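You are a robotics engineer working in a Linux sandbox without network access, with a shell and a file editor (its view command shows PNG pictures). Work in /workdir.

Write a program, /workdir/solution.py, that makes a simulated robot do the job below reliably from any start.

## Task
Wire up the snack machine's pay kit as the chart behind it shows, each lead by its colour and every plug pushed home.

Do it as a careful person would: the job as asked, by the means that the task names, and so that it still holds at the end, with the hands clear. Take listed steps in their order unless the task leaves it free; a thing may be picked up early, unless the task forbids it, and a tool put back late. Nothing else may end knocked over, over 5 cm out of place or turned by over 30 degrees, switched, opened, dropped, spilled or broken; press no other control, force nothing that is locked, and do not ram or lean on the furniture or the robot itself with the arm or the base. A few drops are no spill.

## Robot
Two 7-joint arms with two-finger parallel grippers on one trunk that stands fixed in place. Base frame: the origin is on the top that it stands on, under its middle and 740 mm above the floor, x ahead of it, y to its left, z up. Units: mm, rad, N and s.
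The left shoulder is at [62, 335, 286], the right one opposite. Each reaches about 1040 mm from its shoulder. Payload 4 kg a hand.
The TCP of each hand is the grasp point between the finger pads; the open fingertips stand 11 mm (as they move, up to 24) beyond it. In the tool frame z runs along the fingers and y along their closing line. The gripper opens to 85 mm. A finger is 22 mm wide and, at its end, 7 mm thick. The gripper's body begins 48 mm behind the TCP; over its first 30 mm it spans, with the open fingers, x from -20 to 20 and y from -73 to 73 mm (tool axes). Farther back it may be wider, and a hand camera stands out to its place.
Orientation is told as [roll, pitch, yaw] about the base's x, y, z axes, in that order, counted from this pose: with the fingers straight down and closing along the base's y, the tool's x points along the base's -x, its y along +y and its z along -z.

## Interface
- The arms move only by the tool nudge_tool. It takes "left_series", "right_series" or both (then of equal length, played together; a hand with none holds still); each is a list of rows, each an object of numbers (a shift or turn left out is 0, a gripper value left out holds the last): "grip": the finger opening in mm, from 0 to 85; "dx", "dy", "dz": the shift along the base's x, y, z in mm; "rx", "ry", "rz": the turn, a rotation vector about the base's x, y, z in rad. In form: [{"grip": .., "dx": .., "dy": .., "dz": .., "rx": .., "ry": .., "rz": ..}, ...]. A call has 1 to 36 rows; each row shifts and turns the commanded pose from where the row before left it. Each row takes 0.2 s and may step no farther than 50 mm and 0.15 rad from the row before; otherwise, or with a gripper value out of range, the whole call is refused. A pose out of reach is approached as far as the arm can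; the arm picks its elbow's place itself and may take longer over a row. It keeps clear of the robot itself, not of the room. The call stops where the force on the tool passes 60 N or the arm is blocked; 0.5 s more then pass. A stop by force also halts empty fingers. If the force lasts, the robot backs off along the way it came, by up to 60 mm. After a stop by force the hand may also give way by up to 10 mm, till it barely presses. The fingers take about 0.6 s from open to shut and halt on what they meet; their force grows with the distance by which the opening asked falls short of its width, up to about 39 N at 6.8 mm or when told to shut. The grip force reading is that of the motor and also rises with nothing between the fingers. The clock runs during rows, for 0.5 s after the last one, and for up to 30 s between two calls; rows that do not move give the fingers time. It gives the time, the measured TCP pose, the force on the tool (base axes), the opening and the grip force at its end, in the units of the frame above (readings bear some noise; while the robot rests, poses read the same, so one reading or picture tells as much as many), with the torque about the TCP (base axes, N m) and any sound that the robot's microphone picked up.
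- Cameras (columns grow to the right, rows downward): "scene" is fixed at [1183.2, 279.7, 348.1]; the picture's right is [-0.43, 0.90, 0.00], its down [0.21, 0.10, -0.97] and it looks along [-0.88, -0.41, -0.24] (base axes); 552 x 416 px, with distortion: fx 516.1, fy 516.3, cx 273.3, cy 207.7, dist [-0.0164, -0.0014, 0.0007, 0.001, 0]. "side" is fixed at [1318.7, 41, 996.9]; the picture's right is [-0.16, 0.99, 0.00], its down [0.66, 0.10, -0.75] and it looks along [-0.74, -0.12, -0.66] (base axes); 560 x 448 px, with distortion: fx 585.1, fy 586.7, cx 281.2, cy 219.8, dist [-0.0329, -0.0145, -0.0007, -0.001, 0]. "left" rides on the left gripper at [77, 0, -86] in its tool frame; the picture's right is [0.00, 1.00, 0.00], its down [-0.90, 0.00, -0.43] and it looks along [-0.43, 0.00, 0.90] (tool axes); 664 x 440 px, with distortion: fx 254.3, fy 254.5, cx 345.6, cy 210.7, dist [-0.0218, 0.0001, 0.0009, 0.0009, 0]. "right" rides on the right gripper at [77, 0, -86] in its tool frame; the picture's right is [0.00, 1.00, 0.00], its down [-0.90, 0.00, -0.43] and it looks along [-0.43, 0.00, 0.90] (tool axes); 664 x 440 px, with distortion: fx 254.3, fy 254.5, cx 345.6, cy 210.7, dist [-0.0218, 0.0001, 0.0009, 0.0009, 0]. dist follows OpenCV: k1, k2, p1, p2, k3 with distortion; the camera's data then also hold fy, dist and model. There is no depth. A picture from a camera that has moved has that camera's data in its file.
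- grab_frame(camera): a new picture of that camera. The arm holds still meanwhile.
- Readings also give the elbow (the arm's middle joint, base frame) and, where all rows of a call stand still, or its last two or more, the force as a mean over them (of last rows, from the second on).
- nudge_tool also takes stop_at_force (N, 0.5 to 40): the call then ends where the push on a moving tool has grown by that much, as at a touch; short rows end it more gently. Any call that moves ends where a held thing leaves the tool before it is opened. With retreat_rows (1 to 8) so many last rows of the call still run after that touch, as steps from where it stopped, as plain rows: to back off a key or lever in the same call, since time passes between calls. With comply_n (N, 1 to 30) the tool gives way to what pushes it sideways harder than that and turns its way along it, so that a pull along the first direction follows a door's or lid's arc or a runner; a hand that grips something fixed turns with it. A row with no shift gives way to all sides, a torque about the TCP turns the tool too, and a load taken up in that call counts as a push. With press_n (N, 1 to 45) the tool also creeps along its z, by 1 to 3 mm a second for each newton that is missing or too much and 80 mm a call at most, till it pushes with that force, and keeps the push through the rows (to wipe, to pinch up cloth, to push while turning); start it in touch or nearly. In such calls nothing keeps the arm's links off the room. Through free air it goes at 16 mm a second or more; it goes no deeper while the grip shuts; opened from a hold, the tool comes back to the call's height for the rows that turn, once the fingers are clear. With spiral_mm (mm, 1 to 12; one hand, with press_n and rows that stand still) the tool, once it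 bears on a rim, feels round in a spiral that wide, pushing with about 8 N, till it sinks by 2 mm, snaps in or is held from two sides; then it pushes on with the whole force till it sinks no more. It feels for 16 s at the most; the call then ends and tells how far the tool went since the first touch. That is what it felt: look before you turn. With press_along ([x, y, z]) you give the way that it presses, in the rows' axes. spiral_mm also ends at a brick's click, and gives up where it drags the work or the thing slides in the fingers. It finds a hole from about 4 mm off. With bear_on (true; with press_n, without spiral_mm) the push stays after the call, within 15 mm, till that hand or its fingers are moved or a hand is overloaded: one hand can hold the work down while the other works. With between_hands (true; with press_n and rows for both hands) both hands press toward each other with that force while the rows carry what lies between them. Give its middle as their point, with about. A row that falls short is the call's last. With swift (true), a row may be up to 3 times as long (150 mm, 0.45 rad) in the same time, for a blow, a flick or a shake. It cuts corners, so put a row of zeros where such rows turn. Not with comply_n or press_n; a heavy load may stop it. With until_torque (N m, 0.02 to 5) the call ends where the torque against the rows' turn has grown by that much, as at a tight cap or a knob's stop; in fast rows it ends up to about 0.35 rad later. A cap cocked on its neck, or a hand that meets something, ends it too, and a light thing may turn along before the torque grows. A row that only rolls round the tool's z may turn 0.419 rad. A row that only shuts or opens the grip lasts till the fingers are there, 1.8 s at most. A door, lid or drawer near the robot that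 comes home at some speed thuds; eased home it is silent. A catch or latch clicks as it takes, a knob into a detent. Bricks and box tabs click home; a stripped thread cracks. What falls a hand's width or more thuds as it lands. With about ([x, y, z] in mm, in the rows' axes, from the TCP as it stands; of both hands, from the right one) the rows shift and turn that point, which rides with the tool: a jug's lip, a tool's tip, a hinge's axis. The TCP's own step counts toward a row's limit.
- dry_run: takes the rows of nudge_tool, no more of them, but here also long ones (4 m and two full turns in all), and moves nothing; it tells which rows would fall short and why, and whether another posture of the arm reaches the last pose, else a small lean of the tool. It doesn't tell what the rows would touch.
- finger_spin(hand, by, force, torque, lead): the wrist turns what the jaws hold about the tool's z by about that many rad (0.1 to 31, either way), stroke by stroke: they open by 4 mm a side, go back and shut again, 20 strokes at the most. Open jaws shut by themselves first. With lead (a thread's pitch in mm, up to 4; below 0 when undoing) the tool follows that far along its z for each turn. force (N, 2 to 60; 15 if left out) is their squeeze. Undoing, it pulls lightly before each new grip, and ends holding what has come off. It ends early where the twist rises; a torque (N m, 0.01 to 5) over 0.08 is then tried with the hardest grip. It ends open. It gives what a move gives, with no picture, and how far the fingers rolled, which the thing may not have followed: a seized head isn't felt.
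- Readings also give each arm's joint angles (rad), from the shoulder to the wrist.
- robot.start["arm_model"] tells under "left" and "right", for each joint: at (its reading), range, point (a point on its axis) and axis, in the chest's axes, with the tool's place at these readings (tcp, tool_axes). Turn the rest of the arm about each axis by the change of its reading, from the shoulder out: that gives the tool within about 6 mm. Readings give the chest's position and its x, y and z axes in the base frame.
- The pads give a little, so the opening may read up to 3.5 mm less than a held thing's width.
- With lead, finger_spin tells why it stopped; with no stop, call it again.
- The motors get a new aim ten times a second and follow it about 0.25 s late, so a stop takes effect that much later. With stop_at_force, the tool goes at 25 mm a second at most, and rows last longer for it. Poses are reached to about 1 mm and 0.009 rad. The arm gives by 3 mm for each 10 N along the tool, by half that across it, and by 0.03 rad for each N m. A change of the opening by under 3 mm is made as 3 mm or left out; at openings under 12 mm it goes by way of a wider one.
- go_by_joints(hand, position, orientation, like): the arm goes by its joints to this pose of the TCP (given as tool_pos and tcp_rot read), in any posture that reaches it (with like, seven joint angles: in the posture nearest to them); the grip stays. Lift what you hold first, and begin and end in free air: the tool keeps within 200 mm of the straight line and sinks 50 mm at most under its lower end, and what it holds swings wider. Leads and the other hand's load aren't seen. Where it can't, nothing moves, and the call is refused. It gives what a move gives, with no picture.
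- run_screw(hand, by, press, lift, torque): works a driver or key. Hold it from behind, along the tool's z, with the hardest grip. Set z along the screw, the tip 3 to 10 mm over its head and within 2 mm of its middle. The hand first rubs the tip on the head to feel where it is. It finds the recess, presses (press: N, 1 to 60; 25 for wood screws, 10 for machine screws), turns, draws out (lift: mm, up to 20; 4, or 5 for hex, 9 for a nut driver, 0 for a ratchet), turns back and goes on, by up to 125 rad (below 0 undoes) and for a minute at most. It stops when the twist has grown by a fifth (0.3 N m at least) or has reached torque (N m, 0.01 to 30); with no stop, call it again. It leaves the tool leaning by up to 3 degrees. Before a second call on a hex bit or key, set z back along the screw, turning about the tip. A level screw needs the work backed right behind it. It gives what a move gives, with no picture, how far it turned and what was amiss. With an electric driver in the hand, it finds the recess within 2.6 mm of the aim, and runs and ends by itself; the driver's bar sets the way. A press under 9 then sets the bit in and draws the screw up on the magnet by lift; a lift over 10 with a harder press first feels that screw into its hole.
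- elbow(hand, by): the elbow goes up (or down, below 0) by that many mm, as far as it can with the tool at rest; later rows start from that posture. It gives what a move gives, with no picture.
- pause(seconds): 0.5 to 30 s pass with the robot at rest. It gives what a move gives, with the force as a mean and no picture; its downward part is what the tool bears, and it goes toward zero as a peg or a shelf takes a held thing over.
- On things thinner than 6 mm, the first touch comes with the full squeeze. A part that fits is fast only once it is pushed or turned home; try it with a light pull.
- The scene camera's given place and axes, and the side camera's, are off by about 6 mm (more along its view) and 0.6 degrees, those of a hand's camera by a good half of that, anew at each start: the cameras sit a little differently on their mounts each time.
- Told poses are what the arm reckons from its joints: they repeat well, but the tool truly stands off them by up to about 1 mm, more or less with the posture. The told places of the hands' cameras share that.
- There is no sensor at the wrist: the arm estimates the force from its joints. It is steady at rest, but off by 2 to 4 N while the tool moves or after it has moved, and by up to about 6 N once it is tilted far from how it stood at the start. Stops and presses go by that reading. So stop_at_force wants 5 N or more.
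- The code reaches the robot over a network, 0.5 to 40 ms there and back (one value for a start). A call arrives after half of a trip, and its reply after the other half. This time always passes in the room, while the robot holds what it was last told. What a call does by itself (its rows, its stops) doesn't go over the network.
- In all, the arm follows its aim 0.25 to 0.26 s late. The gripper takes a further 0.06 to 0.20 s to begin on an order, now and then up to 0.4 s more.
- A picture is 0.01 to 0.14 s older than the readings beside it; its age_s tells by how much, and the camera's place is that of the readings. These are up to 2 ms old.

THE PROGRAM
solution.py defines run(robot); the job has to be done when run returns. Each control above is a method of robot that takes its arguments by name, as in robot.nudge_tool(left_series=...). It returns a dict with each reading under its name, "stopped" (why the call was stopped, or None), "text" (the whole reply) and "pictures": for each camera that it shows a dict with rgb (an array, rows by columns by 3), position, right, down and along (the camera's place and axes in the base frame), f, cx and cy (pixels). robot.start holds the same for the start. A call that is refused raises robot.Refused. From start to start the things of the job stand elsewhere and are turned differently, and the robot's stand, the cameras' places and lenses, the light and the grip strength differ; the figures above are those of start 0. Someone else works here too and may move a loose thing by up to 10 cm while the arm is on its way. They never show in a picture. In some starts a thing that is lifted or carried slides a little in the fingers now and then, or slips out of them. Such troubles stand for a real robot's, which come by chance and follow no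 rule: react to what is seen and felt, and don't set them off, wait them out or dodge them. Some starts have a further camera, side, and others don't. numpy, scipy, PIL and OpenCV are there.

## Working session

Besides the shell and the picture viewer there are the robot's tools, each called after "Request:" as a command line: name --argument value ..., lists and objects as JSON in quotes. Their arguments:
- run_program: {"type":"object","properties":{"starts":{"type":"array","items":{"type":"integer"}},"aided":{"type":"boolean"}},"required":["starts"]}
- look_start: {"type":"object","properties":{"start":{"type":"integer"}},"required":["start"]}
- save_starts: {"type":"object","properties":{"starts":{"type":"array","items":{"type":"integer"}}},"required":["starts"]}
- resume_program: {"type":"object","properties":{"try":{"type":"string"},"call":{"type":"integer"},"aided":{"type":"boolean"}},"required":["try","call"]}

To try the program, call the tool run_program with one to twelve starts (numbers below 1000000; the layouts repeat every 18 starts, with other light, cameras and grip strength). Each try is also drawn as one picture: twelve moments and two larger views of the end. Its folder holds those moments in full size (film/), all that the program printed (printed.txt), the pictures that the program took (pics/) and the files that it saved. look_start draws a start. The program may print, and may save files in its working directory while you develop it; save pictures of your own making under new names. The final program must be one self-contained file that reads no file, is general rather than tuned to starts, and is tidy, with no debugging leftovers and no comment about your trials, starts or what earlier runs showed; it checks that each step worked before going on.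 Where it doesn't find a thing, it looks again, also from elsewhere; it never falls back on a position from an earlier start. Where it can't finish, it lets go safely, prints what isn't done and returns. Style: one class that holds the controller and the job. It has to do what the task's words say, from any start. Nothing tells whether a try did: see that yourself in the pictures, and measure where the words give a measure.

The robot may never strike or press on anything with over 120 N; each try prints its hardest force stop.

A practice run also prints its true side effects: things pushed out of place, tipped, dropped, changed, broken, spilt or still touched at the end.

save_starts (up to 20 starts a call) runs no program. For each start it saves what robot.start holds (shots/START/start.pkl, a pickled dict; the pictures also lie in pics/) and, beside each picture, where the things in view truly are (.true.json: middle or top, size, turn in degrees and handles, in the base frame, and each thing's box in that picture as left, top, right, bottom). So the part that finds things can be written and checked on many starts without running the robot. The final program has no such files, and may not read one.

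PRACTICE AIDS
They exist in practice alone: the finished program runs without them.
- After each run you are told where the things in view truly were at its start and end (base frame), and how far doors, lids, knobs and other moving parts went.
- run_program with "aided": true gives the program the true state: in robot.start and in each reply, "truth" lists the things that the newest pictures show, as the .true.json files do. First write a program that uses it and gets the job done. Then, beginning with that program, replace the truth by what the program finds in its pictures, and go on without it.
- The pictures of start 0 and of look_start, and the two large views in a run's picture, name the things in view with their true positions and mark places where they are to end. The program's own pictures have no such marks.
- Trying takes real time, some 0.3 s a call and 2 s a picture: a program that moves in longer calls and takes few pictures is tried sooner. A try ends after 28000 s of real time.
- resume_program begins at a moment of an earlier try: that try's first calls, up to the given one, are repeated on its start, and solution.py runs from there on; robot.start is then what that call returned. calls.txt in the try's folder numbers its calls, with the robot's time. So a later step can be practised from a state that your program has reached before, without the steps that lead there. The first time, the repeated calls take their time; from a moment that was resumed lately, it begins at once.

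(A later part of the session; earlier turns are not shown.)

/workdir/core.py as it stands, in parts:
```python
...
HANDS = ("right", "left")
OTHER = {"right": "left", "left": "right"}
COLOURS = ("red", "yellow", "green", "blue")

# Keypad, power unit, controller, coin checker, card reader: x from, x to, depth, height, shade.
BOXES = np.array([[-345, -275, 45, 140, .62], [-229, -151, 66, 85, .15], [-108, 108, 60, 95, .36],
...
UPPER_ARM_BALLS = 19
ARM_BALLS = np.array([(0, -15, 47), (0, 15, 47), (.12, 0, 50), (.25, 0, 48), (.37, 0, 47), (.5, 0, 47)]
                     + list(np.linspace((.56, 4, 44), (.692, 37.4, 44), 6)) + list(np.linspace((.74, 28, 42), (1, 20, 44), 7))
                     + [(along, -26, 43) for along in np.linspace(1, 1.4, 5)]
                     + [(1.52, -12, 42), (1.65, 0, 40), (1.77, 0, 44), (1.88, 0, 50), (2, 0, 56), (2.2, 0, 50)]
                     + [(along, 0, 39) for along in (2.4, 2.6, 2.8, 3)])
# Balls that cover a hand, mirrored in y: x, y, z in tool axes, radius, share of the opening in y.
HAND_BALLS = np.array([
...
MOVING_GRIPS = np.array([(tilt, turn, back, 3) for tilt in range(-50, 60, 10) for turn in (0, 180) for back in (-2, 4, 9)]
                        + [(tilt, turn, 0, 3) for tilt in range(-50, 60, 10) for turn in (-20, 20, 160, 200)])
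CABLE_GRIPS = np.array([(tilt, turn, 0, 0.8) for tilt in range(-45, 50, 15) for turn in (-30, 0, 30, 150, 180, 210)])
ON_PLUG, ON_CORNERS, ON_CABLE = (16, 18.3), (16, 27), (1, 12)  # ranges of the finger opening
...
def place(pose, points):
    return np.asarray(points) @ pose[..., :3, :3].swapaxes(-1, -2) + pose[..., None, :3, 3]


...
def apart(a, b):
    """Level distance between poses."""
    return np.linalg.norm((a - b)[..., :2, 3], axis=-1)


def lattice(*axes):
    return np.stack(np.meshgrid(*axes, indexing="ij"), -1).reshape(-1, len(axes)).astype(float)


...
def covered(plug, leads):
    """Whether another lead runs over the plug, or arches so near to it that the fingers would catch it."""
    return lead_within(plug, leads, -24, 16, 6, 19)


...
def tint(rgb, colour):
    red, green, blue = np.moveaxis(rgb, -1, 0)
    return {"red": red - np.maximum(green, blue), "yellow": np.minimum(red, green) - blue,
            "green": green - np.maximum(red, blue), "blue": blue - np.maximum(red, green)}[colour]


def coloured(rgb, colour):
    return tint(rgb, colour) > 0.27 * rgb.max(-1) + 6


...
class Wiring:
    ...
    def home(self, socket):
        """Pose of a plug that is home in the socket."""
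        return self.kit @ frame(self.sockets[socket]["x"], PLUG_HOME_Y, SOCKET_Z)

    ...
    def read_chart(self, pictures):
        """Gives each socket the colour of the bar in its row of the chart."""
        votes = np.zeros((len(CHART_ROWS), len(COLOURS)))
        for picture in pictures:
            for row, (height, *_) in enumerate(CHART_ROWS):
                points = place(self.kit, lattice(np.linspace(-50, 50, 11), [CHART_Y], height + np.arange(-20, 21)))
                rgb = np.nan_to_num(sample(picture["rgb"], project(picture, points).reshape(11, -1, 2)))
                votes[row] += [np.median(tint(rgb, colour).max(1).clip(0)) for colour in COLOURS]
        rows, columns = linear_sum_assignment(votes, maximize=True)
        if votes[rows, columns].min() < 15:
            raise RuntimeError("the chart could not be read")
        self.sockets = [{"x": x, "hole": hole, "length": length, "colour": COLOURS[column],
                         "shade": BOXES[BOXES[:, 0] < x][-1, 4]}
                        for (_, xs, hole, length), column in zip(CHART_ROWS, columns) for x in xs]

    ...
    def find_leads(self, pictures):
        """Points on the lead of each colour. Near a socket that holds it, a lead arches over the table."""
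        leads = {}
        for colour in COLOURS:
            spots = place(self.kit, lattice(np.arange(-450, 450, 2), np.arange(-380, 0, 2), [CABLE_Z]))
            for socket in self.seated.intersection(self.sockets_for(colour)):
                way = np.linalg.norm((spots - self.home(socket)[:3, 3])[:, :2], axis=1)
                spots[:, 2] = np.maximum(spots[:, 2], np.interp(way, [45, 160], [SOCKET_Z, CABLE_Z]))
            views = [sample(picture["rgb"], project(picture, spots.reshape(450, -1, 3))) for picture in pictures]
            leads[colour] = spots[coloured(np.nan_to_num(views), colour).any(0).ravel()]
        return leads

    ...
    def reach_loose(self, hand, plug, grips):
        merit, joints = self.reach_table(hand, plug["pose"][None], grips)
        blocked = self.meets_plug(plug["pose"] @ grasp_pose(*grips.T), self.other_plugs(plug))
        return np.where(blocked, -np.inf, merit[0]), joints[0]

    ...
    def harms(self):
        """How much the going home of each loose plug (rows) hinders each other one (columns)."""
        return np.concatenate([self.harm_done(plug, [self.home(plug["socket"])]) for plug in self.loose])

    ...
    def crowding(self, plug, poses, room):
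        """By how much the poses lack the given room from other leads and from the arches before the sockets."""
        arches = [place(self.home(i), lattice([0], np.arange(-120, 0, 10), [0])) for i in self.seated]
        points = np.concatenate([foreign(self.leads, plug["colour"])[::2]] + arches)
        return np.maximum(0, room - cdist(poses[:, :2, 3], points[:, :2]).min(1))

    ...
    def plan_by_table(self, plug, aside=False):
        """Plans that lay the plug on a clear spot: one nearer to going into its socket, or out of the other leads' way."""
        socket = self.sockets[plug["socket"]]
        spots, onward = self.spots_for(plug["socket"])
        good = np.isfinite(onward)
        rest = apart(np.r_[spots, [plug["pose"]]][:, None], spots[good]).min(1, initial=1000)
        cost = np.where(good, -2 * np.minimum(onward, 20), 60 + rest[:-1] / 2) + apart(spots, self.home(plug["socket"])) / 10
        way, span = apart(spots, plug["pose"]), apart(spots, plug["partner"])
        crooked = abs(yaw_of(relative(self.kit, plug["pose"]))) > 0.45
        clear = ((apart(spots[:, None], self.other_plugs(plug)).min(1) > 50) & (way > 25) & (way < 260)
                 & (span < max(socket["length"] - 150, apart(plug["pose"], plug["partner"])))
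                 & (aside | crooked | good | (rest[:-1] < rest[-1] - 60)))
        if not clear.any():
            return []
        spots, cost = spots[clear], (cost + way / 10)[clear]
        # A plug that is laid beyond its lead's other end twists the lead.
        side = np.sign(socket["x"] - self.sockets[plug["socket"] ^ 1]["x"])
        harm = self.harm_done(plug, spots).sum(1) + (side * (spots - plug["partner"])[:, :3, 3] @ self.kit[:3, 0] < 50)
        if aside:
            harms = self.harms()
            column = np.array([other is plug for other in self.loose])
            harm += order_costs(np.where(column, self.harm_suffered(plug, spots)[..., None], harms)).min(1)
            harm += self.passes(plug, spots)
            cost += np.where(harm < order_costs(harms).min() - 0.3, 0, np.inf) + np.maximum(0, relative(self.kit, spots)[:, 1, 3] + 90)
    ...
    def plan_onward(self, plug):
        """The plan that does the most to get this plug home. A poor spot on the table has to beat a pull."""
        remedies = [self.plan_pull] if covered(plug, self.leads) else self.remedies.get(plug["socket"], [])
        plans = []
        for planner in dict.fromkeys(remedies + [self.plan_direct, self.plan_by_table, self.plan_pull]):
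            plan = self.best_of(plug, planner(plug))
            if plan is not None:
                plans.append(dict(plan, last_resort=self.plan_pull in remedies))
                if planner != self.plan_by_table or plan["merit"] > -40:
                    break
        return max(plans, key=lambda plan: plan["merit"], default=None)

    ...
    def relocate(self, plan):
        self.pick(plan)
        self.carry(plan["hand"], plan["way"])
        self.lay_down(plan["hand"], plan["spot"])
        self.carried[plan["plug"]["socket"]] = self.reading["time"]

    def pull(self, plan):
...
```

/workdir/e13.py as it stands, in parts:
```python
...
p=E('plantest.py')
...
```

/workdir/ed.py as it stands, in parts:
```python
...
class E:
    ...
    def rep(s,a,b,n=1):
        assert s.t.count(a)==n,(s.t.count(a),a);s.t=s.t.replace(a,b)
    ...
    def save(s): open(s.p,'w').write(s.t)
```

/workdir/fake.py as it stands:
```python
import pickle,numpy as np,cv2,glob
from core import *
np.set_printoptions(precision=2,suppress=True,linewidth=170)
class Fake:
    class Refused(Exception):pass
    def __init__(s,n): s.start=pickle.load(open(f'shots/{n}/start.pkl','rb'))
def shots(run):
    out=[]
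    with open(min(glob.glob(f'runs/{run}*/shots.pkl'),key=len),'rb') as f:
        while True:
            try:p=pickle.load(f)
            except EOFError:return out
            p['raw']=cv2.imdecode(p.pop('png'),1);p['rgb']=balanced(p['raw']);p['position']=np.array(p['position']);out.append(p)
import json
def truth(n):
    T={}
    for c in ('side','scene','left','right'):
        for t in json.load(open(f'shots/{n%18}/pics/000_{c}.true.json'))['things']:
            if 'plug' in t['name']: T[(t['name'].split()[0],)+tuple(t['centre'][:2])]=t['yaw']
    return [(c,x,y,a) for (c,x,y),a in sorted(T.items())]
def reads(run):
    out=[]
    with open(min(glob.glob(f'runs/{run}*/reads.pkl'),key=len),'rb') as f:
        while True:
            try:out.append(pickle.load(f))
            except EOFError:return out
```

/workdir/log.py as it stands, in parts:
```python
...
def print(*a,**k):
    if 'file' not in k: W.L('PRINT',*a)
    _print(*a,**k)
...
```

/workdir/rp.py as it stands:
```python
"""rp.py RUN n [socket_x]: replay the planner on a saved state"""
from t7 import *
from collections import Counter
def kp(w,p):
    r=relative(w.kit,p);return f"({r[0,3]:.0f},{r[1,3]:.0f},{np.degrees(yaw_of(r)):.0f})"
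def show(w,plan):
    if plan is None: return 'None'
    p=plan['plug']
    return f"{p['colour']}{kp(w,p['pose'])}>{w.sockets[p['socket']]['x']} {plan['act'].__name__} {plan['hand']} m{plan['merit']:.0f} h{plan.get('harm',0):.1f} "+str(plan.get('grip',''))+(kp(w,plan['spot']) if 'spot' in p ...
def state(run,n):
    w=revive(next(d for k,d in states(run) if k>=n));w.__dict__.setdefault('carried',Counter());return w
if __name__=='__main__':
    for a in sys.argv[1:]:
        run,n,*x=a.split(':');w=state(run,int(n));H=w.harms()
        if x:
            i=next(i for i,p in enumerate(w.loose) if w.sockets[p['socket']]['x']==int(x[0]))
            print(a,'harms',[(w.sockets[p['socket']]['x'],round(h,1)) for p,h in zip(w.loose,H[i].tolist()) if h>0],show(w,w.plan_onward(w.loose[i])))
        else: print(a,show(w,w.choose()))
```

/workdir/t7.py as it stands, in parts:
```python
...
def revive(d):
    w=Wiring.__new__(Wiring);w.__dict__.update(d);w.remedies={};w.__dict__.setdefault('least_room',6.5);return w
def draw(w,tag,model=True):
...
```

```bash
cd /workdir && cat > q6.py <<'EOF'
import sys,time
from rp import *
np.set_printoptions(linewidth=220,precision=0,suppress=True)
for a in sys.argv[1:]:
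    run,n,x=a.split(':');w=state(run,int(n));p=next(p for p in w.loose if w.sockets[p['socket']]['x']==int(x))
    print(a,kp(w,p['pose']),'harms',w.harms().round(2).tolist(),'cov',covered(p,w.leads))
    for h in HANDS:
        t=w.reach_loose(h,p,MOVING_GRIPS)[0];print(h,[(tuple(MOVING_GRIPS[i,:3].astype(int).tolist()),round(t[i])) for i in np.flatnonzero(np.isfinite(t))][:30])
    for planner in (w.plan_direct,w.plan_by_table,w.plan_pull):
        P=sorted(planner(p),key=lambda q:-q['merit']);seen=set()
        for q in P:
            key=kp(w,q['spot']) if 'spot' in q else id(q)
            if key not in seen and len(seen)<6: seen.add(key);print('  ',show(w,dict(q,plug=p)))
EOF
python3 q6.py 043_start131:346:310 043_start131:368:310 043_start131:324:310 043_start131:246:190
```

```text
043_start131:346:310 (253,-36,-3) harms [[0.0, 0.0], [0.0, 0.0]] cov False
right []
left [((10, -20, 0), 7)]
   blue(253,-36,-3)>310 relocate left m2 h0.0 [ 10 -20   0   3](180,-48,-0)
   blue(253,-36,-3)>310 relocate left m2 h0.0 [ 10 -20   0   3](210,-48,-0)
   blue(253,-36,-3)>310 relocate left m-177 h1.7 [ 10 -20   0   3](0,-65,-0)
   blue(253,-36,-3)>310 relocate left m-375 h1.7 [ 10 -20   0   3](60,-65,-0)
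   blue(253,-36,-3)>310 relocate left m-503 h1.7 [ 10 -20   0   3](30,-65,-0)
043_start131:368:310 (186,-43,12) harms [[0.0, 1.0], [0.0, 0.0]] cov False
right []
left [((10, 0, -2), 10), ((10, -20, 0), 13), ((10, 20, 0), 10)]
   blue(186,-43,12)>310 relocate left m-101 h1.0 [10  0 -2  3](0,-65,-0)
   blue(186,-43,12)>310 relocate left m-299 h1.0 [10  0 -2  3](60,-65,-0)
   blue(186,-43,12)>310 relocate left m-317 h1.0 [10  0 -2  3](-60,-65,-0)
   blue(186,-43,12)>310 relocate left m-426 h1.0 [10  0 -2  3](30,-65,-0)
   blue(186,-43,12)>310 relocate left m-440 h1.0 [10  0 -2  3](-30,-65,-0)
   blue(186,-43,12)>310 relocate left m-443 h1.0 [ 10 -20   0   3](-60,-120,-0)
   blue(186,-43,12)>310 pull left m-116 h0.0 [-11. -49.   0.]
   blue(186,-43,12)>310 pull left m-121 h0.0 [-18. -78.   0.]
   blue(186,-43,12)>310 pull left m-125 h0.0 [ 44. -23.   0.]
   blue(186,-43,12)>310 pull left m-126 h0.0 [ 10. -49.   0.]
   blue(186,-43,12)>310 pull left m-129 h0.0 [ 30. -40.   0.]
   blue(186,-43,12)>310 pull left m-132 h0.0 [-16. -47.   0.]
043_start131:324:310 (254,-36,-2) harms [[0.0, 0.0], [0.0, 0.0]] cov False
right []
left [((10, -20, 0), 6)]
   blue(254,-36,-2)>310 relocate left m-46 h0.7 [ 10 -20   0   3](150,-48,-0)
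   blue(254,-36,-2)>310 relocate left m-52 h0.7 [ 10 -20   0   3](120,-48,-0)
   blue(254,-36,-2)>310 relocate left m-56 h0.7 [ 10 -20   0   3](120,-65,-0)
   blue(254,-36,-2)>310 relocate left m-178 h1.7 [ 10 -20   0   3](0,-65,-0)
   blue(254,-36,-2)>310 relocate left m-276 h0.7 [ 10 -20   0   3](90,-65,-0)
   blue(254,-36,-2)>310 relocate left m-376 h1.7 [ 10 -20   0   3](60,-65,-0)
043_start131:246:190 (205,-148,20) harms [[0.0, 0.0, 0.81, 0.0], [0.0, 0.0, 0.0, 0.0], [0.0, 0.0, 0.0, 0.0], [0.0, 0.0, 0.0, 0.0]] cov False
right [((-50, 20, 0), 15), ((-40, 20, 0), 19)]
left [((-30, 0, -2), 18), ((-30, 0, 4), 17), ((-30, 0, 9), 17), ((-20, 0, -2), 20), ((-20, 0, 4), 20), ((-20, 0, 9), 20), ((-10, 0, -2), 17), ((-10, 0, 4), 13), ((-10, 0, 9), 9), ((10, 180, -2), 16), ((10, 180, 4), 12), ((10, 180, 9), 8), ((20, 180, -2), 13), ((20, 180, 4), 20), ((20, 180, 9), 20), ((-50, 20, 0), 13), ((-40, 20, 0), 8), ((-30, -20, 0), 18), ((-30, 20, 0), 12), ((-20, -20, 0), 26), ((-20, 20, 0), 22), ((-10, -20, 0), 14), ((-10, 20, 0), 12), ((10, 160, 0), 14), ((10, 200, 0), 12), ((20, 160, 0), 25), ((20, 200, 0), 22), ((30, 200, 0), 12)]
   green(205,-148,20)>190 relocate left m-84 h0.0 [-10   0   4   3](180,-90,-0)
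   green(205,-148,20)>190 relocate left m-161 h1.0 [-20   0   4   3](30,-90,-0)
   green(205,-148,20)>190 relocate left m-293 h1.0 [-20   0   4   3](-30,-90,-0)
   green(205,-148,20)>190 relocate left m-308 h1.0 [-10   0   4   3](60,-65,-0)
   green(205,-148,20)>190 relocate left m-559 h1.0 [-20   0   4   3](60,-90,-0)
   green(205,-148,20)>190 pull right m-102 h0.0 [-118.   21.    0.]
   green(205,-148,20)>190 pull right m-102 h0.0 [-118.   21.    0.]
   green(205,-148,20)>190 pull right m-106 h0.0 [-79.  14.   0.]
   green(205,-148,20)>190 pull right m-106 h0.0 [-79.  14.   0.]
   green(205,-148,20)>190 pull right m-107 h0.0 [-118.   21.    0.]
   green(205,-148,20)>190 pull right m-107 h0.0 [-118.   21.    0.]
```

```bash
cd /workdir && python3 t7.py 043_start142:50:530
```

```text
(no output)
```

View /workdir/v/s.png

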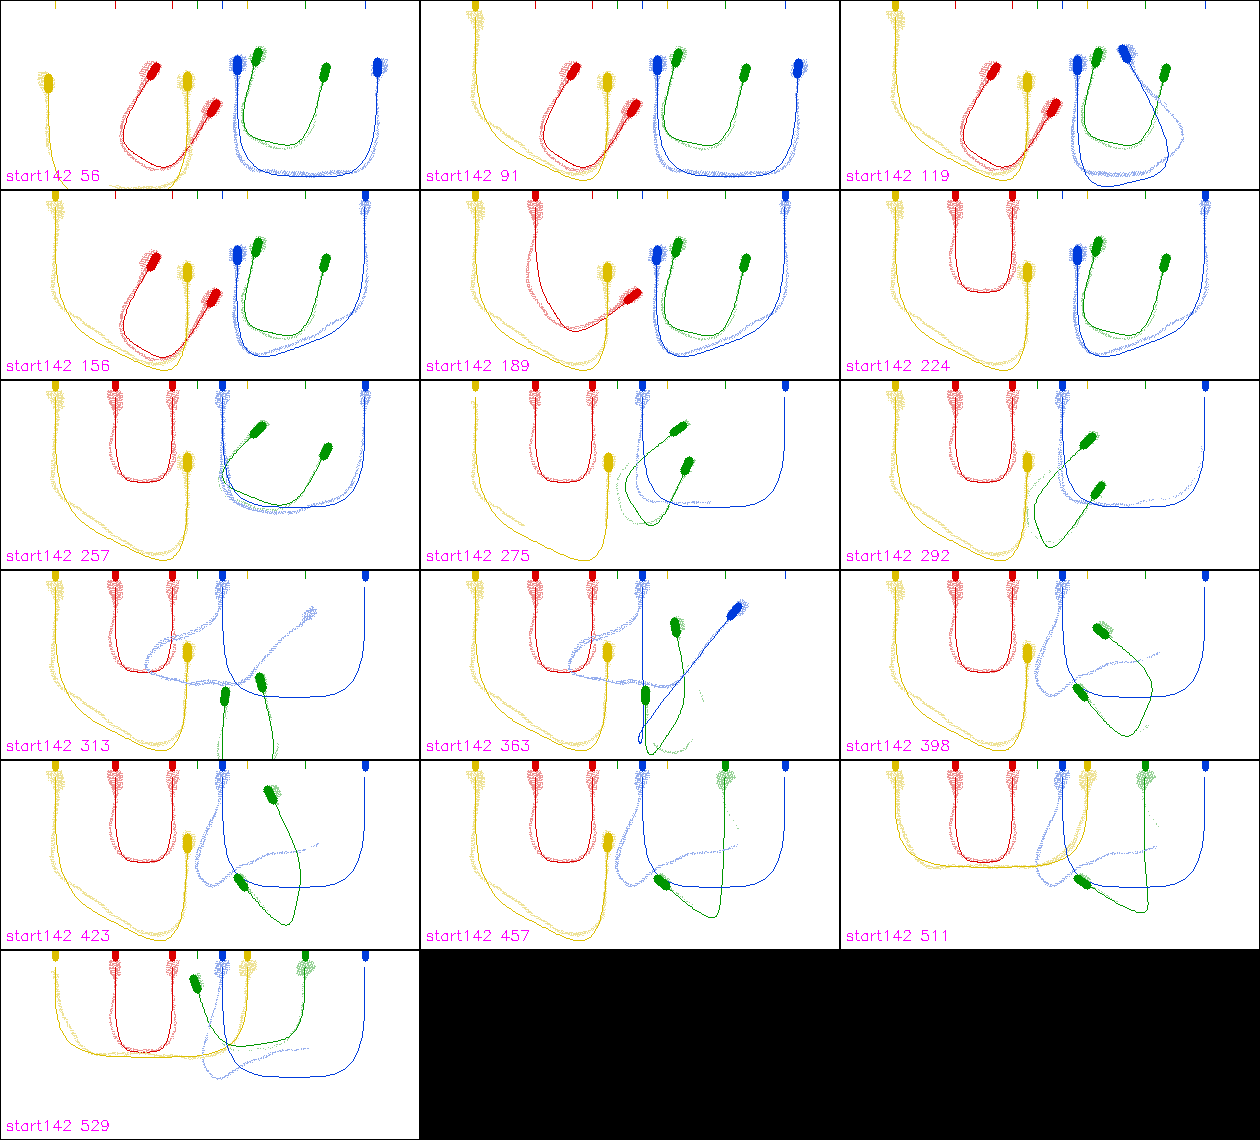

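```bash
cd /workdir && cat fake.py && cat > q7.py <<'EOF'
import sys
from fake import *
ims=[]
for a in sys.argv[1:]:
    run,n=a.split(':');S=shots(run);p=[p for p in S if p['n']<=int(n)][-1];rgb=p['rgb']
    row=[np.ascontiguousarray(p['raw'][::-1,::-1,::-1])]
    for k in (0.27,0.14):
        m=np.full(rgb.shape,255,np.uint8)
        for c,v in dict(red=(0,0,220),yellow=(0,190,220),green=(0,150,0),blue=(220,60,0)).items():
            m[tint(rgb,c)>k*rgb.max(-1)+6]=v
        row.append(m[::-1,::-1])
    ims.append(np.hstack(row))
im=np.vstack(ims);cv2.imwrite('v/s.png',cv2.resize(im,None,fx=.75,fy=.75,interpolation=cv2.INTER_AREA))
EOF
python3 q7.py 043_start142:257 043_start142:398 043_start131:346
```

```text
import pickle,numpy as np,cv2,glob
from core import *
np.set_printoptions(precision=2,suppress=True,linewidth=170)
class Fake:
    class Refused(Exception):pass
    def __init__(s,n): s.start=pickle.load(open(f'shots/{n}/start.pkl','rb'))
def shots(run):
    out=[]
    with open(min(glob.glob(f'runs/{run}*/shots.pkl'),key=len),'rb') as f:
        while True:
            try:p=pickle.load(f)
            except EOFError:return out
            p['raw']=cv2.imdecode(p.pop('png'),1);p['rgb']=balanced(p['raw']);p['position']=np.array(p['position']);out.append(p)
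import json
def truth(n):
    T={}
    for c in ('side','scene','left','right'):
        for t in json.load(open(f'shots/{n%18}/pics/000_{c}.true.json'))['things']:
            if 'plug' in t['name']: T[(t['name'].split()[0],)+tuple(t['centre'][:2])]=t['yaw']
    return [(c,x,y,a) for (c,x,y),a in sorted(T.items())]
def reads(run):
    out=[]
    with open(min(glob.glob(f'runs/{run}*/reads.pkl'),key=len),'rb') as f:
        while True:
            try:out.append(pickle.load(f))
            except EOFError:return out
```

View /workdir/v/s.png

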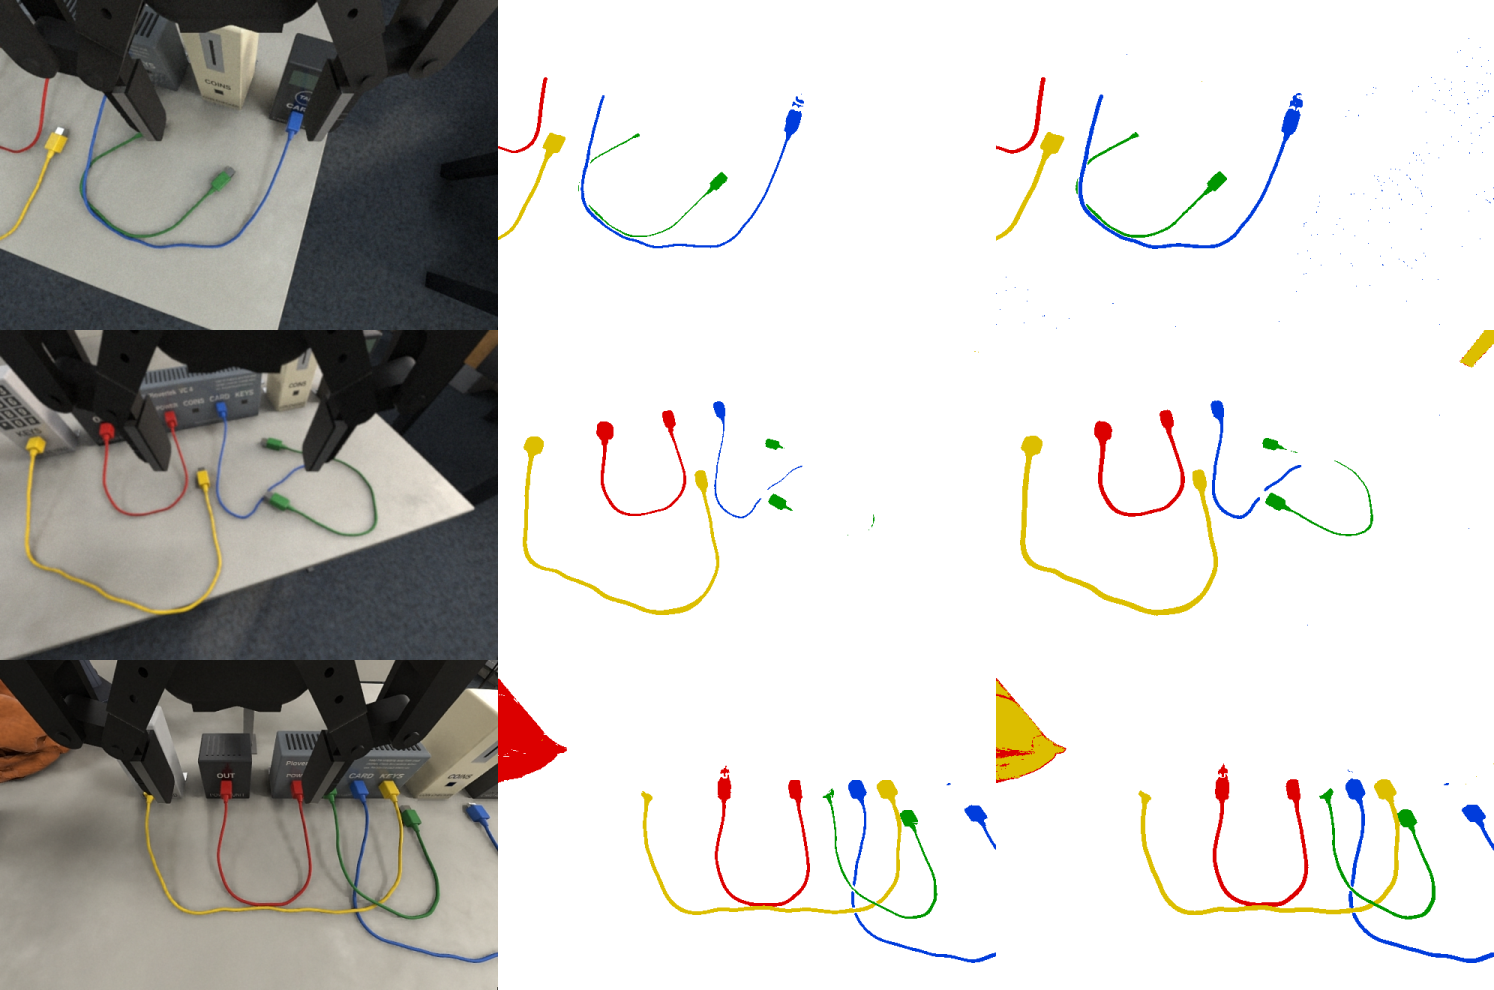

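```bash
cd /workdir && cat > q8.py <<'EOF'
import sys,glob,re
from rp import *
for f in sorted(glob.glob(sys.argv[1])):
    run=f.split('/')[1]
    L=[l for l in open(f) if 'PLAN' in l or 'PRINT' in l]
    for i,l in enumerate(L):
        if ' pull ' in l and 'COV' not in l and (i==0 or 'PRINT' not in L[i-1]):
            n=int(l[1:].split()[0]);x=int(l.split('->')[1].split()[0])
            try: w=state(run,n)
            except Exception as e: continue
            p=next(p for p in w.loose if w.sockets[p['socket']]['x']==x)
            P=w.plan_by_table(p);b=max(P,key=lambda q:q['merit']) if P else None
            print(run,'L',int(run.split('start')[1])%18,n,re.search(r' m(-?\d+)',l).group(0),show(w,dict(b,plug=p)) if b else p['colour']+kp(w,p['pose'])+' none',flush=True)
EOF
(python3 q8.py 'runs/04[013]_*/log.txt' > pa.txt 2>&1 &  python3 q8.py 'runs/03[2-7]_*/log.txt' > pb.txt 2>&1; wait); cat pa.txt pb.txt
```

```text
040_start101 L 11 57  m-180 yellow(-329,-38,-12) none
040_start105 L 15 254  m-99 green(219,-184,-51)>190 relocate right m-86 h1.3 [ 30 -20   0   3](120,-48,-0)
040_start105 L 15 271  m-65 green(131,-202,-74)>190 relocate right m-100 h2.0 [20  0  4  3](-30,-48,-0)
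040_start106 L 16 316  m-65 green(154,-84,3)>190 relocate left m-88 h1.0 [0 0 4 3](0,-65,-0)
040_start106 L 16 349  m-52 green(123,-120,8)>190 relocate left m-100 h2.0 [-10   0   4   3](-30,-48,-0)
040_start107 L 17 94  m-161 blue(308,-57,1) none
040_start123 L 15 254  m-107 green(215,-184,-48)>190 relocate right m-67 h1.0 [ 40 -20   0   3](90,-48,0)
040_start141 L 15 83  m-183 blue(287,-130,-19)>310 relocate left m-38 h0.0 [-20  20   0   3](150,-90,0)
040_start93 L 3 146  m-136 red(-270,-28,-4)>-190 relocate right m17 h0.0 [40 20  0  3](-240,-48,-0)
040_start95 L 5 319  m-87 green(200,-140,-41)>190 relocate right m-1 h0.0 [ 30 -20   0   3](120,-48,0)
040_start96 L 6 85  m-165 blue(300,-43,20) none
041_start110 L 2 52  m-167 yellow(-322,-41,-7)>-310 relocate right m-6 h0.0 [50 20  0  3](-180,-48,-0)
041_start113 L 5 189  m-125 blue(252,-37,-3)>310 relocate left m-35 h0.6 [ 10 -20   0   3](180,-48,-0)
041_start113 L 5 273  m-91 green(194,-148,13)>190 relocate left m-156 h1.0 [-10   0   4   3](30,-90,-0)
041_start113 L 5 348  m-59 green(160,-145,42)>190 relocate left m-79 h0.0 [-10   0   4   3](180,-90,-0)
041_start118 L 10 150  m-127 red(-250,4,-9) none
041_start124 L 16 83  m-172 blue(336,-116,-1)>310 relocate left m-26 h0.0 [-20  20   0   3](150,-90,-0)
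041_start124 L 16 111  m-165 blue(301,-130,-1)>310 relocate left m-20 h0.0 [-20  20   0   3](150,-90,-0)
041_start159 L 15 270  m-100 green(215,-188,-43)>190 relocate right m-67 h1.0 [ 40 -20   0   3](90,-48,-0)
041_start159 L 15 289  m-65 green(136,-209,-64)>190 relocate right m-99 h2.0 [20  0  4  3](-30,-48,-0)
041_start159 L 15 306  m-61 green(109,-204,-72)>190 relocate right m-73 h1.6 [10  0  4  3](60,-65,-0)
043_start119 L 11 48  m-178 yellow(-329,-40,-11) none
043_start125 L 17 83  m-141 blue(307,-59,1) none
043_start125 L 17 270  m-73 green(181,-66,-0)>190 relocate left m-99 h2.0 [0 0 4 3](-30,-48,-0)
043_start142 L 16 257  m-85 green(232,-123,-27)>190 relocate left m-85 h0.0 [-10   0   4   3](150,-90,-0)
043_start142 L 16 275  m-59 green(114,-152,-24)>190 relocate left m-86 h1.5 [-10   0   4   3](-120,-90,-0)
043_start143 L 17 100  m-153 blue(306,-58,-0) none
043_start143 L 17 287  m-67 green(151,-67,1)>190 relocate left m-95 h2.0 [0 0 4 3](-30,-48,-0)
043_start143 L 17 306  m-61 green(120,-137,-3)>190 relocate left m-89 h1.6 [-10   0   4   3](-120,-90,-0)
043_start177 L 15 239  m-101 green(214,-186,-53)>190 relocate right m-106 h1.7 [ 30 -20   0   3](120,-48,0)
043_start195 L 15 281  m-105 green(213,-186,-50)>190 relocate left m-168 h0.0 [-40  20   0   3](180,-160,-0)
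032_start38 L 2 46  m-162 yellow(-322,-40,-8)>-310 relocate right m-6 h0.0 [50 20  0  3](-180,-48,0)
032_start39 L 3 135  m-134 red(-271,-28,-4)>-190 relocate right m17 h0.0 [40 20  0  3](-240,-48,0)
032_start42 L 6 83  m-150 blue(300,-43,19) none
032_start46 L 10 138  m-132 red(-251,4,-10) none
032_start71 L 17 87  m-152 blue(306,-58,1) none
036_start77 L 5 100  m-111 green(216,-153,145)>190 relocate right m-632 h1.0 [-40 -20   0   3](0,-200,-0)
036_start78 L 6 80  m-153 blue(301,-43,19) none
036_start83 L 11 51  m-179 yellow(-330,-40,-12) none
036_start89 L 17 86  m-140 blue(308,-58,1) none
```

```bash
cd /workdir && cat ed.py && python3 - <<'EOF'
from ed import *
e=E()
e.rep('''def coloured(rgb, colour):
    return tint(rgb, colour) > 0.27 * rgb.max(-1) + 6
''','''def coloured(rgb, colour, purity=0.27):
    return tint(rgb, colour) > purity * rgb.max(-1) + 6
''')
e.rep('''COLOURS = ("red", "yellow", "green", "blue")
''','''COLOURS = ("red", "yellow", "green", "blue")
LEAD_PURITY = {"red": 0.27, "yellow": 0.27, "green": 0.14, "blue": 0.22}  # a thin lead blurs into the table's grey
''')
e.rep('''leads[colour] = spots[coloured(np.nan_to_num(views), colour).any(0).ravel()]''','''leads[colour] = spots[coloured(np.nan_to_num(views), colour, LEAD_PURITY[colour]).any(0).ravel()]''')
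e.rep('''        arches = [place(self.home(i), lattice([0], np.arange(-120, 0, 10), [0])) for i in self.seated]''','''        arches = [place(self.home(i), lattice([-6, 6], np.arange(-120, 0, 10), [0])) for i in self.seated]''')
e.rep('''(way > 25) & (way < 260)''','''(way > 12) & (way < 260)''')
e.rep('''        spots, cost = spots[clear], (cost + way / 10)[clear]
''','''        used = sum(apart(spots, spot) < 1 for spot in socket["used"])
        spots, cost = spots[clear], (cost + way / 10 + 30 * used)[clear]
''')
e.rep('''"colour": COLOURS[column],
''','''"colour": COLOURS[column], "used": [],
''')
e.rep('''        self.carried[plan["plug"]["socket"]] = self.reading["time"]
''','''        self.sockets[plan["plug"]["socket"]]["used"].append(plan["spot"])
        self.carried[plan["plug"]["socket"]] = self.reading["time"]
''')
e.rep('''            if plan is not None:
                plans.append(dict(plan, last_resort=self.plan_pull in remedies))
''','''            if plan is not None:
                if plans:
                    plan.update(merit=plan["merit"] - 25, harm=0.6)
                plans.append(dict(plan, last_resort=self.plan_pull in remedies))
''')
e.save()
EOF
sed -i "s/w.__dict__.setdefault('least_room',6.5);return w/w.__dict__.setdefault('least_room',6.5);[s.setdefault('used',[]) for s in w.sockets];return w/" t7.py
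(python3 rp.py 040_start105:254 040_start105:271 040_start106:316 040_start106:349 040_start123:254 041_start113:273 041_start113:348 041_start159:270 041_start159:289 041_start159:306 > pa.txt 2>&1 & python3 rp.py 043_start125:270 043_start142:257 043_start142:275 043_start143:287 043_start143:306 043_start177:239 043_start195:281 043_start131:368 043_start131:346 > pb.txt 2>&1; wait); cat pa.txt pb.txt; python3 t7.py 040_start105:254:271 040_start106:316:316 040_start106:349:349 040_start123:254:254 041_start113:273:273 041_start113:348:348 041_start159:270:306 043_start125:270:270 043_start143:287:306 043_start177:239:239 043_start195:281:281
```

```text
import re
class E:
    def __init__(s,p='core.py'): s.p=p;s.t=open(p).read()
    def rep(s,a,b,n=1):
        assert s.t.count(a)==n,(s.t.count(a),a);s.t=s.t.replace(a,b)
    def meth(s,name,new):
        m=re.search(r'^    def '+name+r'\(.*?(?=^    def |^    @static|^    # ---|^\ndef )',s.t,re.S|re.M);assert m,name
        s.t=s.t[:m.start()]+(new.strip('\n')+'\n\n' if new.strip() else '')+s.t[m.end():]
    def save(s): open(s.p,'w').write(s.t)
040_start105:254 green(104,-104,-51)>-25 plug_in right m34 h0.0 [20.  0.  4.  3.]
040_start105:271 green(108,-100,-70)>-25 relocate right m14 h0.0 [10  0  4  3](30,-240,-0)
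040_start106:316 yellow(-41,-144,0)>75 relocate right m45 h0.0 [10  0  4  3](-30,-200,-0)
040_start106:349 green(102,-69,-30)>-25 plug_in right m28 h0.0 [20.  0.  4.  3.]
040_start123:254 yellow(-9,-121,-18)>75 plug_in right m12 h0.0 [16.   0.   4.   3.8]
041_start113:273 blue(237,-82,1)>310 relocate left m35 h0.0 [0 0 4 3](240,-65,-0)
041_start113:348 green(160,-145,42)>190 relocate left m-79 h0.0 [-10   0   4   3](180,-90,-0)
041_start159:270 green(100,-108,-41)>-25 plug_in right m34 h0.0 [20.  0.  4.  3.]
041_start159:289 yellow(-41,-187,-11)>75 relocate right m25 h0.0 [10  0  4  3](-60,-200,-0)
041_start159:306 green(101,-106,-68)>-25 plug_in right m36 h0.0 [13.   0.   8.   4.5]
043_start125:270 green(100,-65,-38)>-25 relocate left m48 h0.0 [0 0 4 3](120,-90,-0)
043_start142:257 green(232,-123,-27)>190 relocate left m-85 h0.0 [-10   0   4   3](150,-90,-0)
043_start142:275 yellow(-44,-146,0)>75 relocate right m41 h0.0 [10  0  4  3](-60,-200,-0)
043_start143:287 green(151,-67,1)>190 relocate left m-4 h0.0 [ 10 -20   0   3](150,-48,-0)
043_start143:306 yellow(-28,-159,-24)>75 relocate right m47 h0.0 [10  0  4  3](-30,-200,-0)
043_start177:239 green(100,-105,-54)>-25 plug_in right m34 h0.0 [20.  0.  4.  3.]
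043_start195:281 green(118,-89,-33)>-25 plug_in right m21 h0.0 [20.  0.  4.  3.]
043_start131:368 blue(186,-43,12)>310 relocate left m10 h0.0 [ 10 -20   0   3](210,-48,-0)
043_start131:346 blue(253,-36,-3)>310 relocate left m2 h0.0 [ 10 -20   0   3](180,-48,-0)
```

View /workdir/v/s.png

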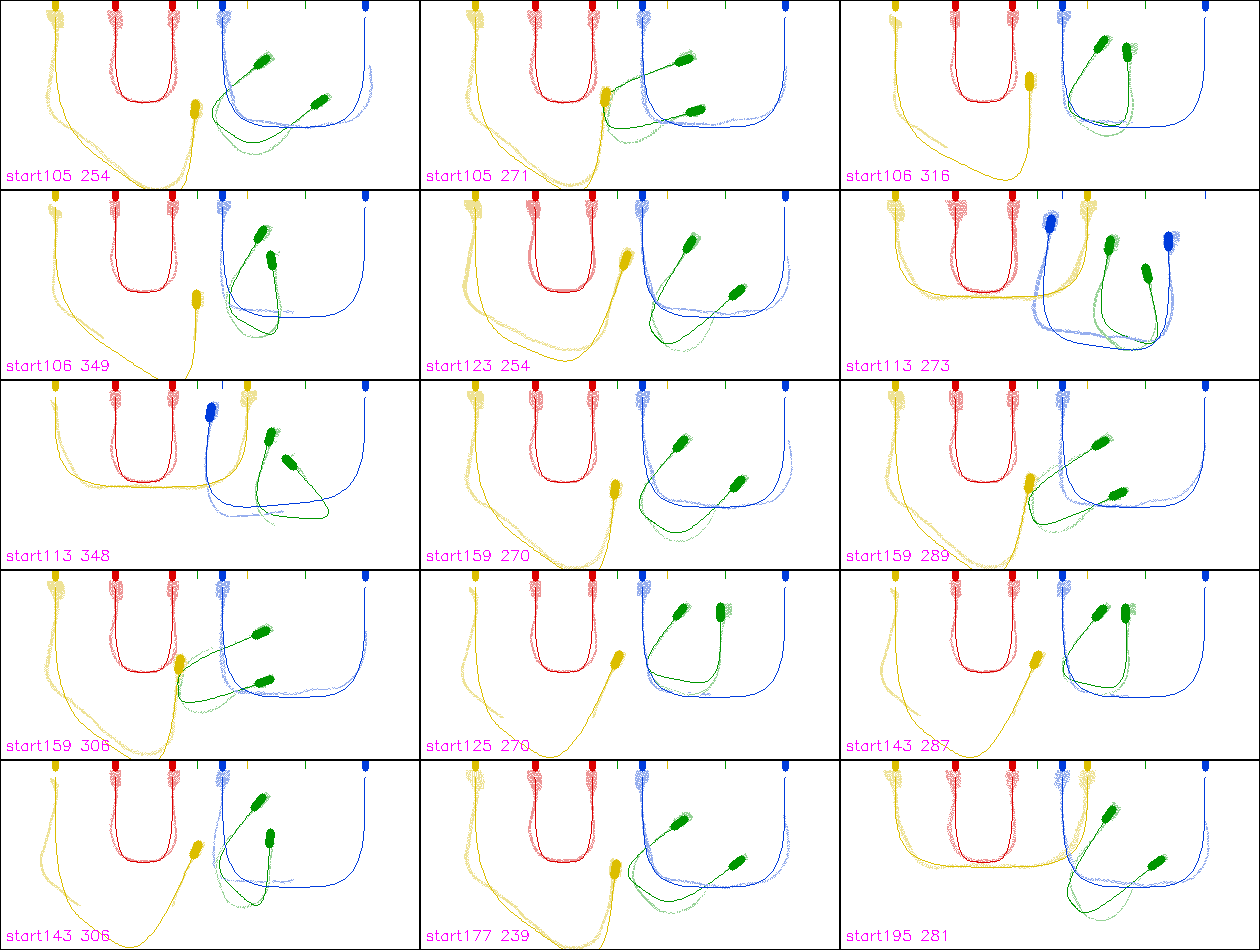

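```bash
cd /workdir && cat runs/0{27,28,29,32,36,40,41,43}_*/printed.txt | grep -v "^All eight" | sed -E 's/(red|green|blue|yellow)/C/g; s/[0-9.]+/N/g; s/(left|right) /H /g' | cut -c1-110 | sort | uniq -c | sort -rn | head -30; ls -d runs/0{27,28,29,32,36,40,41,43}_* | wc -l; grep -l "slipped" runs/*/printed.txt; awk 'length>125' core.py | wc -l; awk 'length>120' core.py | wc -l
```

```text
     21 Setback: the fingers closed to N mm, not on what they were meant toN
     18 Setback: the C plug is no longer where it was seenN
     12 Setback: the C plug did not go homeN
     11 Setback: the H arm met something: stopped in row N (H hand): the force on the tool changed by as much as was a
     11 Setback: another lead lies over the C plugN
     10 Setback: the C plug does not sit H in the fingersN
      2 Setback: the H arm met something: with a linkN
      2 Setback: the H arm met something: stopped in row N (H hand): the held thing H the tool; the commanded pose is 
      1 Setback: the H arm met something: stopped (H hand): the held thing H the tool; the commanded pose is now the m
      1 Setback: the C lead hangs before the socketN
      1 Setback: no loose plug is seen within reachN
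      1 Not done: no plug is home in power unit, POWER, keypad, KEYS, COINS, coin checker, CARD, card readerN
      1 Not done: no plug is home in COINS, CARDN
      1 Giving up: the kit was not foundN
82
7
18
```

```bash
cd /workdir && grep -H "held thing" runs/0{27,28,29,32,36,40,41,43}_*/printed.txt | cut -c1-200; grep -h "fingers closed" runs/0{32,36,40,41,43}_*/printed.txt | awk '{print $6}' | tr '\n' ' '; echo; grep -H "fingers closed" runs/0{32,36,40,41,43}_*/printed.txt | cut -d/ -f2 | uniq -c;  grep -H "no longer" runs/0{32,36,40,41,43}_*/printed.txt | cut -d/ -f2 | uniq -c; awk 'length>120 {print NR": "length}' core.py
```

```text
runs/028_start26/printed.txt:Setback: the left arm met something: stopped (left hand): the held thing left the tool; the commanded pose is now the measured one.
runs/032_start45/printed.txt:Setback: the right arm met something: stopped in row 4 (right hand): the held thing left the tool; the commanded pose is now the measured one.
runs/036_start72/printed.txt:Setback: the left arm met something: stopped in row 4 (left hand): the held thing left the tool; the commanded pose is now the measured one.
18.5 15.3 15.3 15.3 15.3 15.3 15.5 15.5 15.5 15.5 18.3 0.0 15.5 14.8 15.5 17.3 12.8 
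      1 032_start71
     14 036_start87
      1 041_start113
      1 043_start131
      1 036_start87
      1 040_start105
      3 043_start131
      1 043_start213
50: 126
69: 122
267: 123
293: 125
553: 132
800: 123
820: 121
854: 123
858: 138
872: 123
983: 123
1004: 123
1009: 125
1027: 135
1028: 122
1073: 128
1130: 129
1260: 128
```

```bash
cd /workdir && python3 - <<'EOF'
from ed import *
e=E()
e.rep('''ARM_BALLS = np.array([(0, -15, 47), (0, 15, 47), (.12, 0, 50), (.25, 0, 48), (.37, 0, 47), (.5, 0, 47)]
                     + list(np.linspace((.56, 4, 44), (.692, 37.4, 44), 6)) + list(np.linspace((.74, 28, 42), (1, 20, 44), 7))
                     + [(along, -26, 43) for along in np.linspace(1, 1.4, 5)]
                     + [(1.52, -12, 42), (1.65, 0, 40), (1.77, 0, 44), (1.88, 0, 50), (2, 0, 56), (2.2, 0, 50)]
                     + [(along, 0, 39) for along in (2.4, 2.6, 2.8, 3)])
''','''ARM_BALLS = np.array([
    (0, -15, 47), (0, 15, 47), (.12, 0, 50), (.25, 0, 48), (.37, 0, 47), (.5, 0, 47),
    *np.linspace((.56, 4, 44), (.692, 37.4, 44), 6), *np.linspace((.74, 28, 42), (1, 20, 44), 7),
    *np.linspace((1, -26, 43), (1.4, -26, 43), 5), (1.52, -12, 42), (1.65, 0, 40), (1.77, 0, 44), (1.88, 0, 50),
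    (2, 0, 56), (2.2, 0, 50), *np.linspace((2.4, 0, 39), (3, 0, 39), 4)])
''')
e.rep('''CABLE_GRIPS = np.array([(tilt, turn, 0, 0.8) for tilt in range(-45, 50, 15) for turn in (-30, 0, 30, 150, 180, 210)])''',
'''CABLE_GRIPS = np.array([(tilt, turn, 0, 0.8) for tilt in range(-45, 50, 15) for turn in (-30, 0, 30, 150, 180, 210)])''')
e.save()
EOF
awk 'length>120 {print NR": "$0}' core.py
```

```text
69: MOVING_GRIPS = np.array([(tilt, turn, back, 3) for tilt in range(-50, 60, 10) for turn in (0, 180) for back in (-2, 4, 9)]
267:     steps = [sample(image, pixels - d * normals) - sample(image, pixels + d * normals) for d in (0.6 * width, 1.6 * width)]
293:             if point[1] > BOOT[1][0] + 1 and cv2.pointPolygonTest(other, (pixels[i] + share * sides[i]).tolist(), True) < -1:
553:             marks = np.c_[nodes * [2, 2, 1, 1.5, 1, 1, 0.3], self.forward(hand, nodes)[0][:, :3, 3] / (300 if held is None else 40)]
800:         spots = place(self.kit, lattice(np.arange(-480, 480, 1.5), np.arange(-420, 60, 1.5), [PLUG_Z])).reshape(640, -1, 3)
820:                             for found, _ in sorted(fits, key=lambda fit: -fit[1])[:3]), key=lambda plug: plug["quality"])
854:             ways = np.reshape([apart(plug["pose"], self.home(i)) for plug in plugs for i in free], (len(plugs), len(free)))
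858:                     loose.append(dict(taken[socket], socket=socket, partner=taken[other]["pose"] if other in taken else self.home(other)))
872:                 if sum(plug["quality"] > 0.47 for plug in self.pair_up(sightings)) + len(self.seated) == len(self.sockets):
983:             spots = self.kit @ frame(*lattice(np.arange(-330, 331, 30), [-48, -65, -90, -120, -160, -200, -240]).T, PLUG_Z)
1004:         """Plans that lay the plug on a clear spot: one nearer to going into its socket, or out of the other leads' way."""
1009:         cost = np.where(good, -2 * np.minimum(onward, 20), 60 + rest[:-1] / 2) + apart(spots, self.home(plug["socket"])) / 10
1027:             cost += np.where(harm < order_costs(harms).min() - 0.3, 0, np.inf) + np.maximum(0, relative(self.kit, spots)[:, 1, 3] + 90)
1028:         cost += (150 if aside else 60) * harm + 2.5 * self.crowding(plug, spots, 35) + 15 * self.crowding(plug, spots, 25)
1073:                 merit, above = self.reach(hand, [frame(*LIFT) @ drawn, drawn, (drawn + start) / 2, start, frame(*LIFT) @ start])
1130:                                    lambda rows: pose @ frame(rows[:, 0], rows[:, 1], 0, 0, rows[:, 2]), np.zeros(3), [1, 3, 0.1])
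1260:         self.nudge(hand, rows_of(ease, turn, 4) + [{}] * 6, press_n=force, press_along=goal[:3, 1].tolist(), about=tip.tolist())
```

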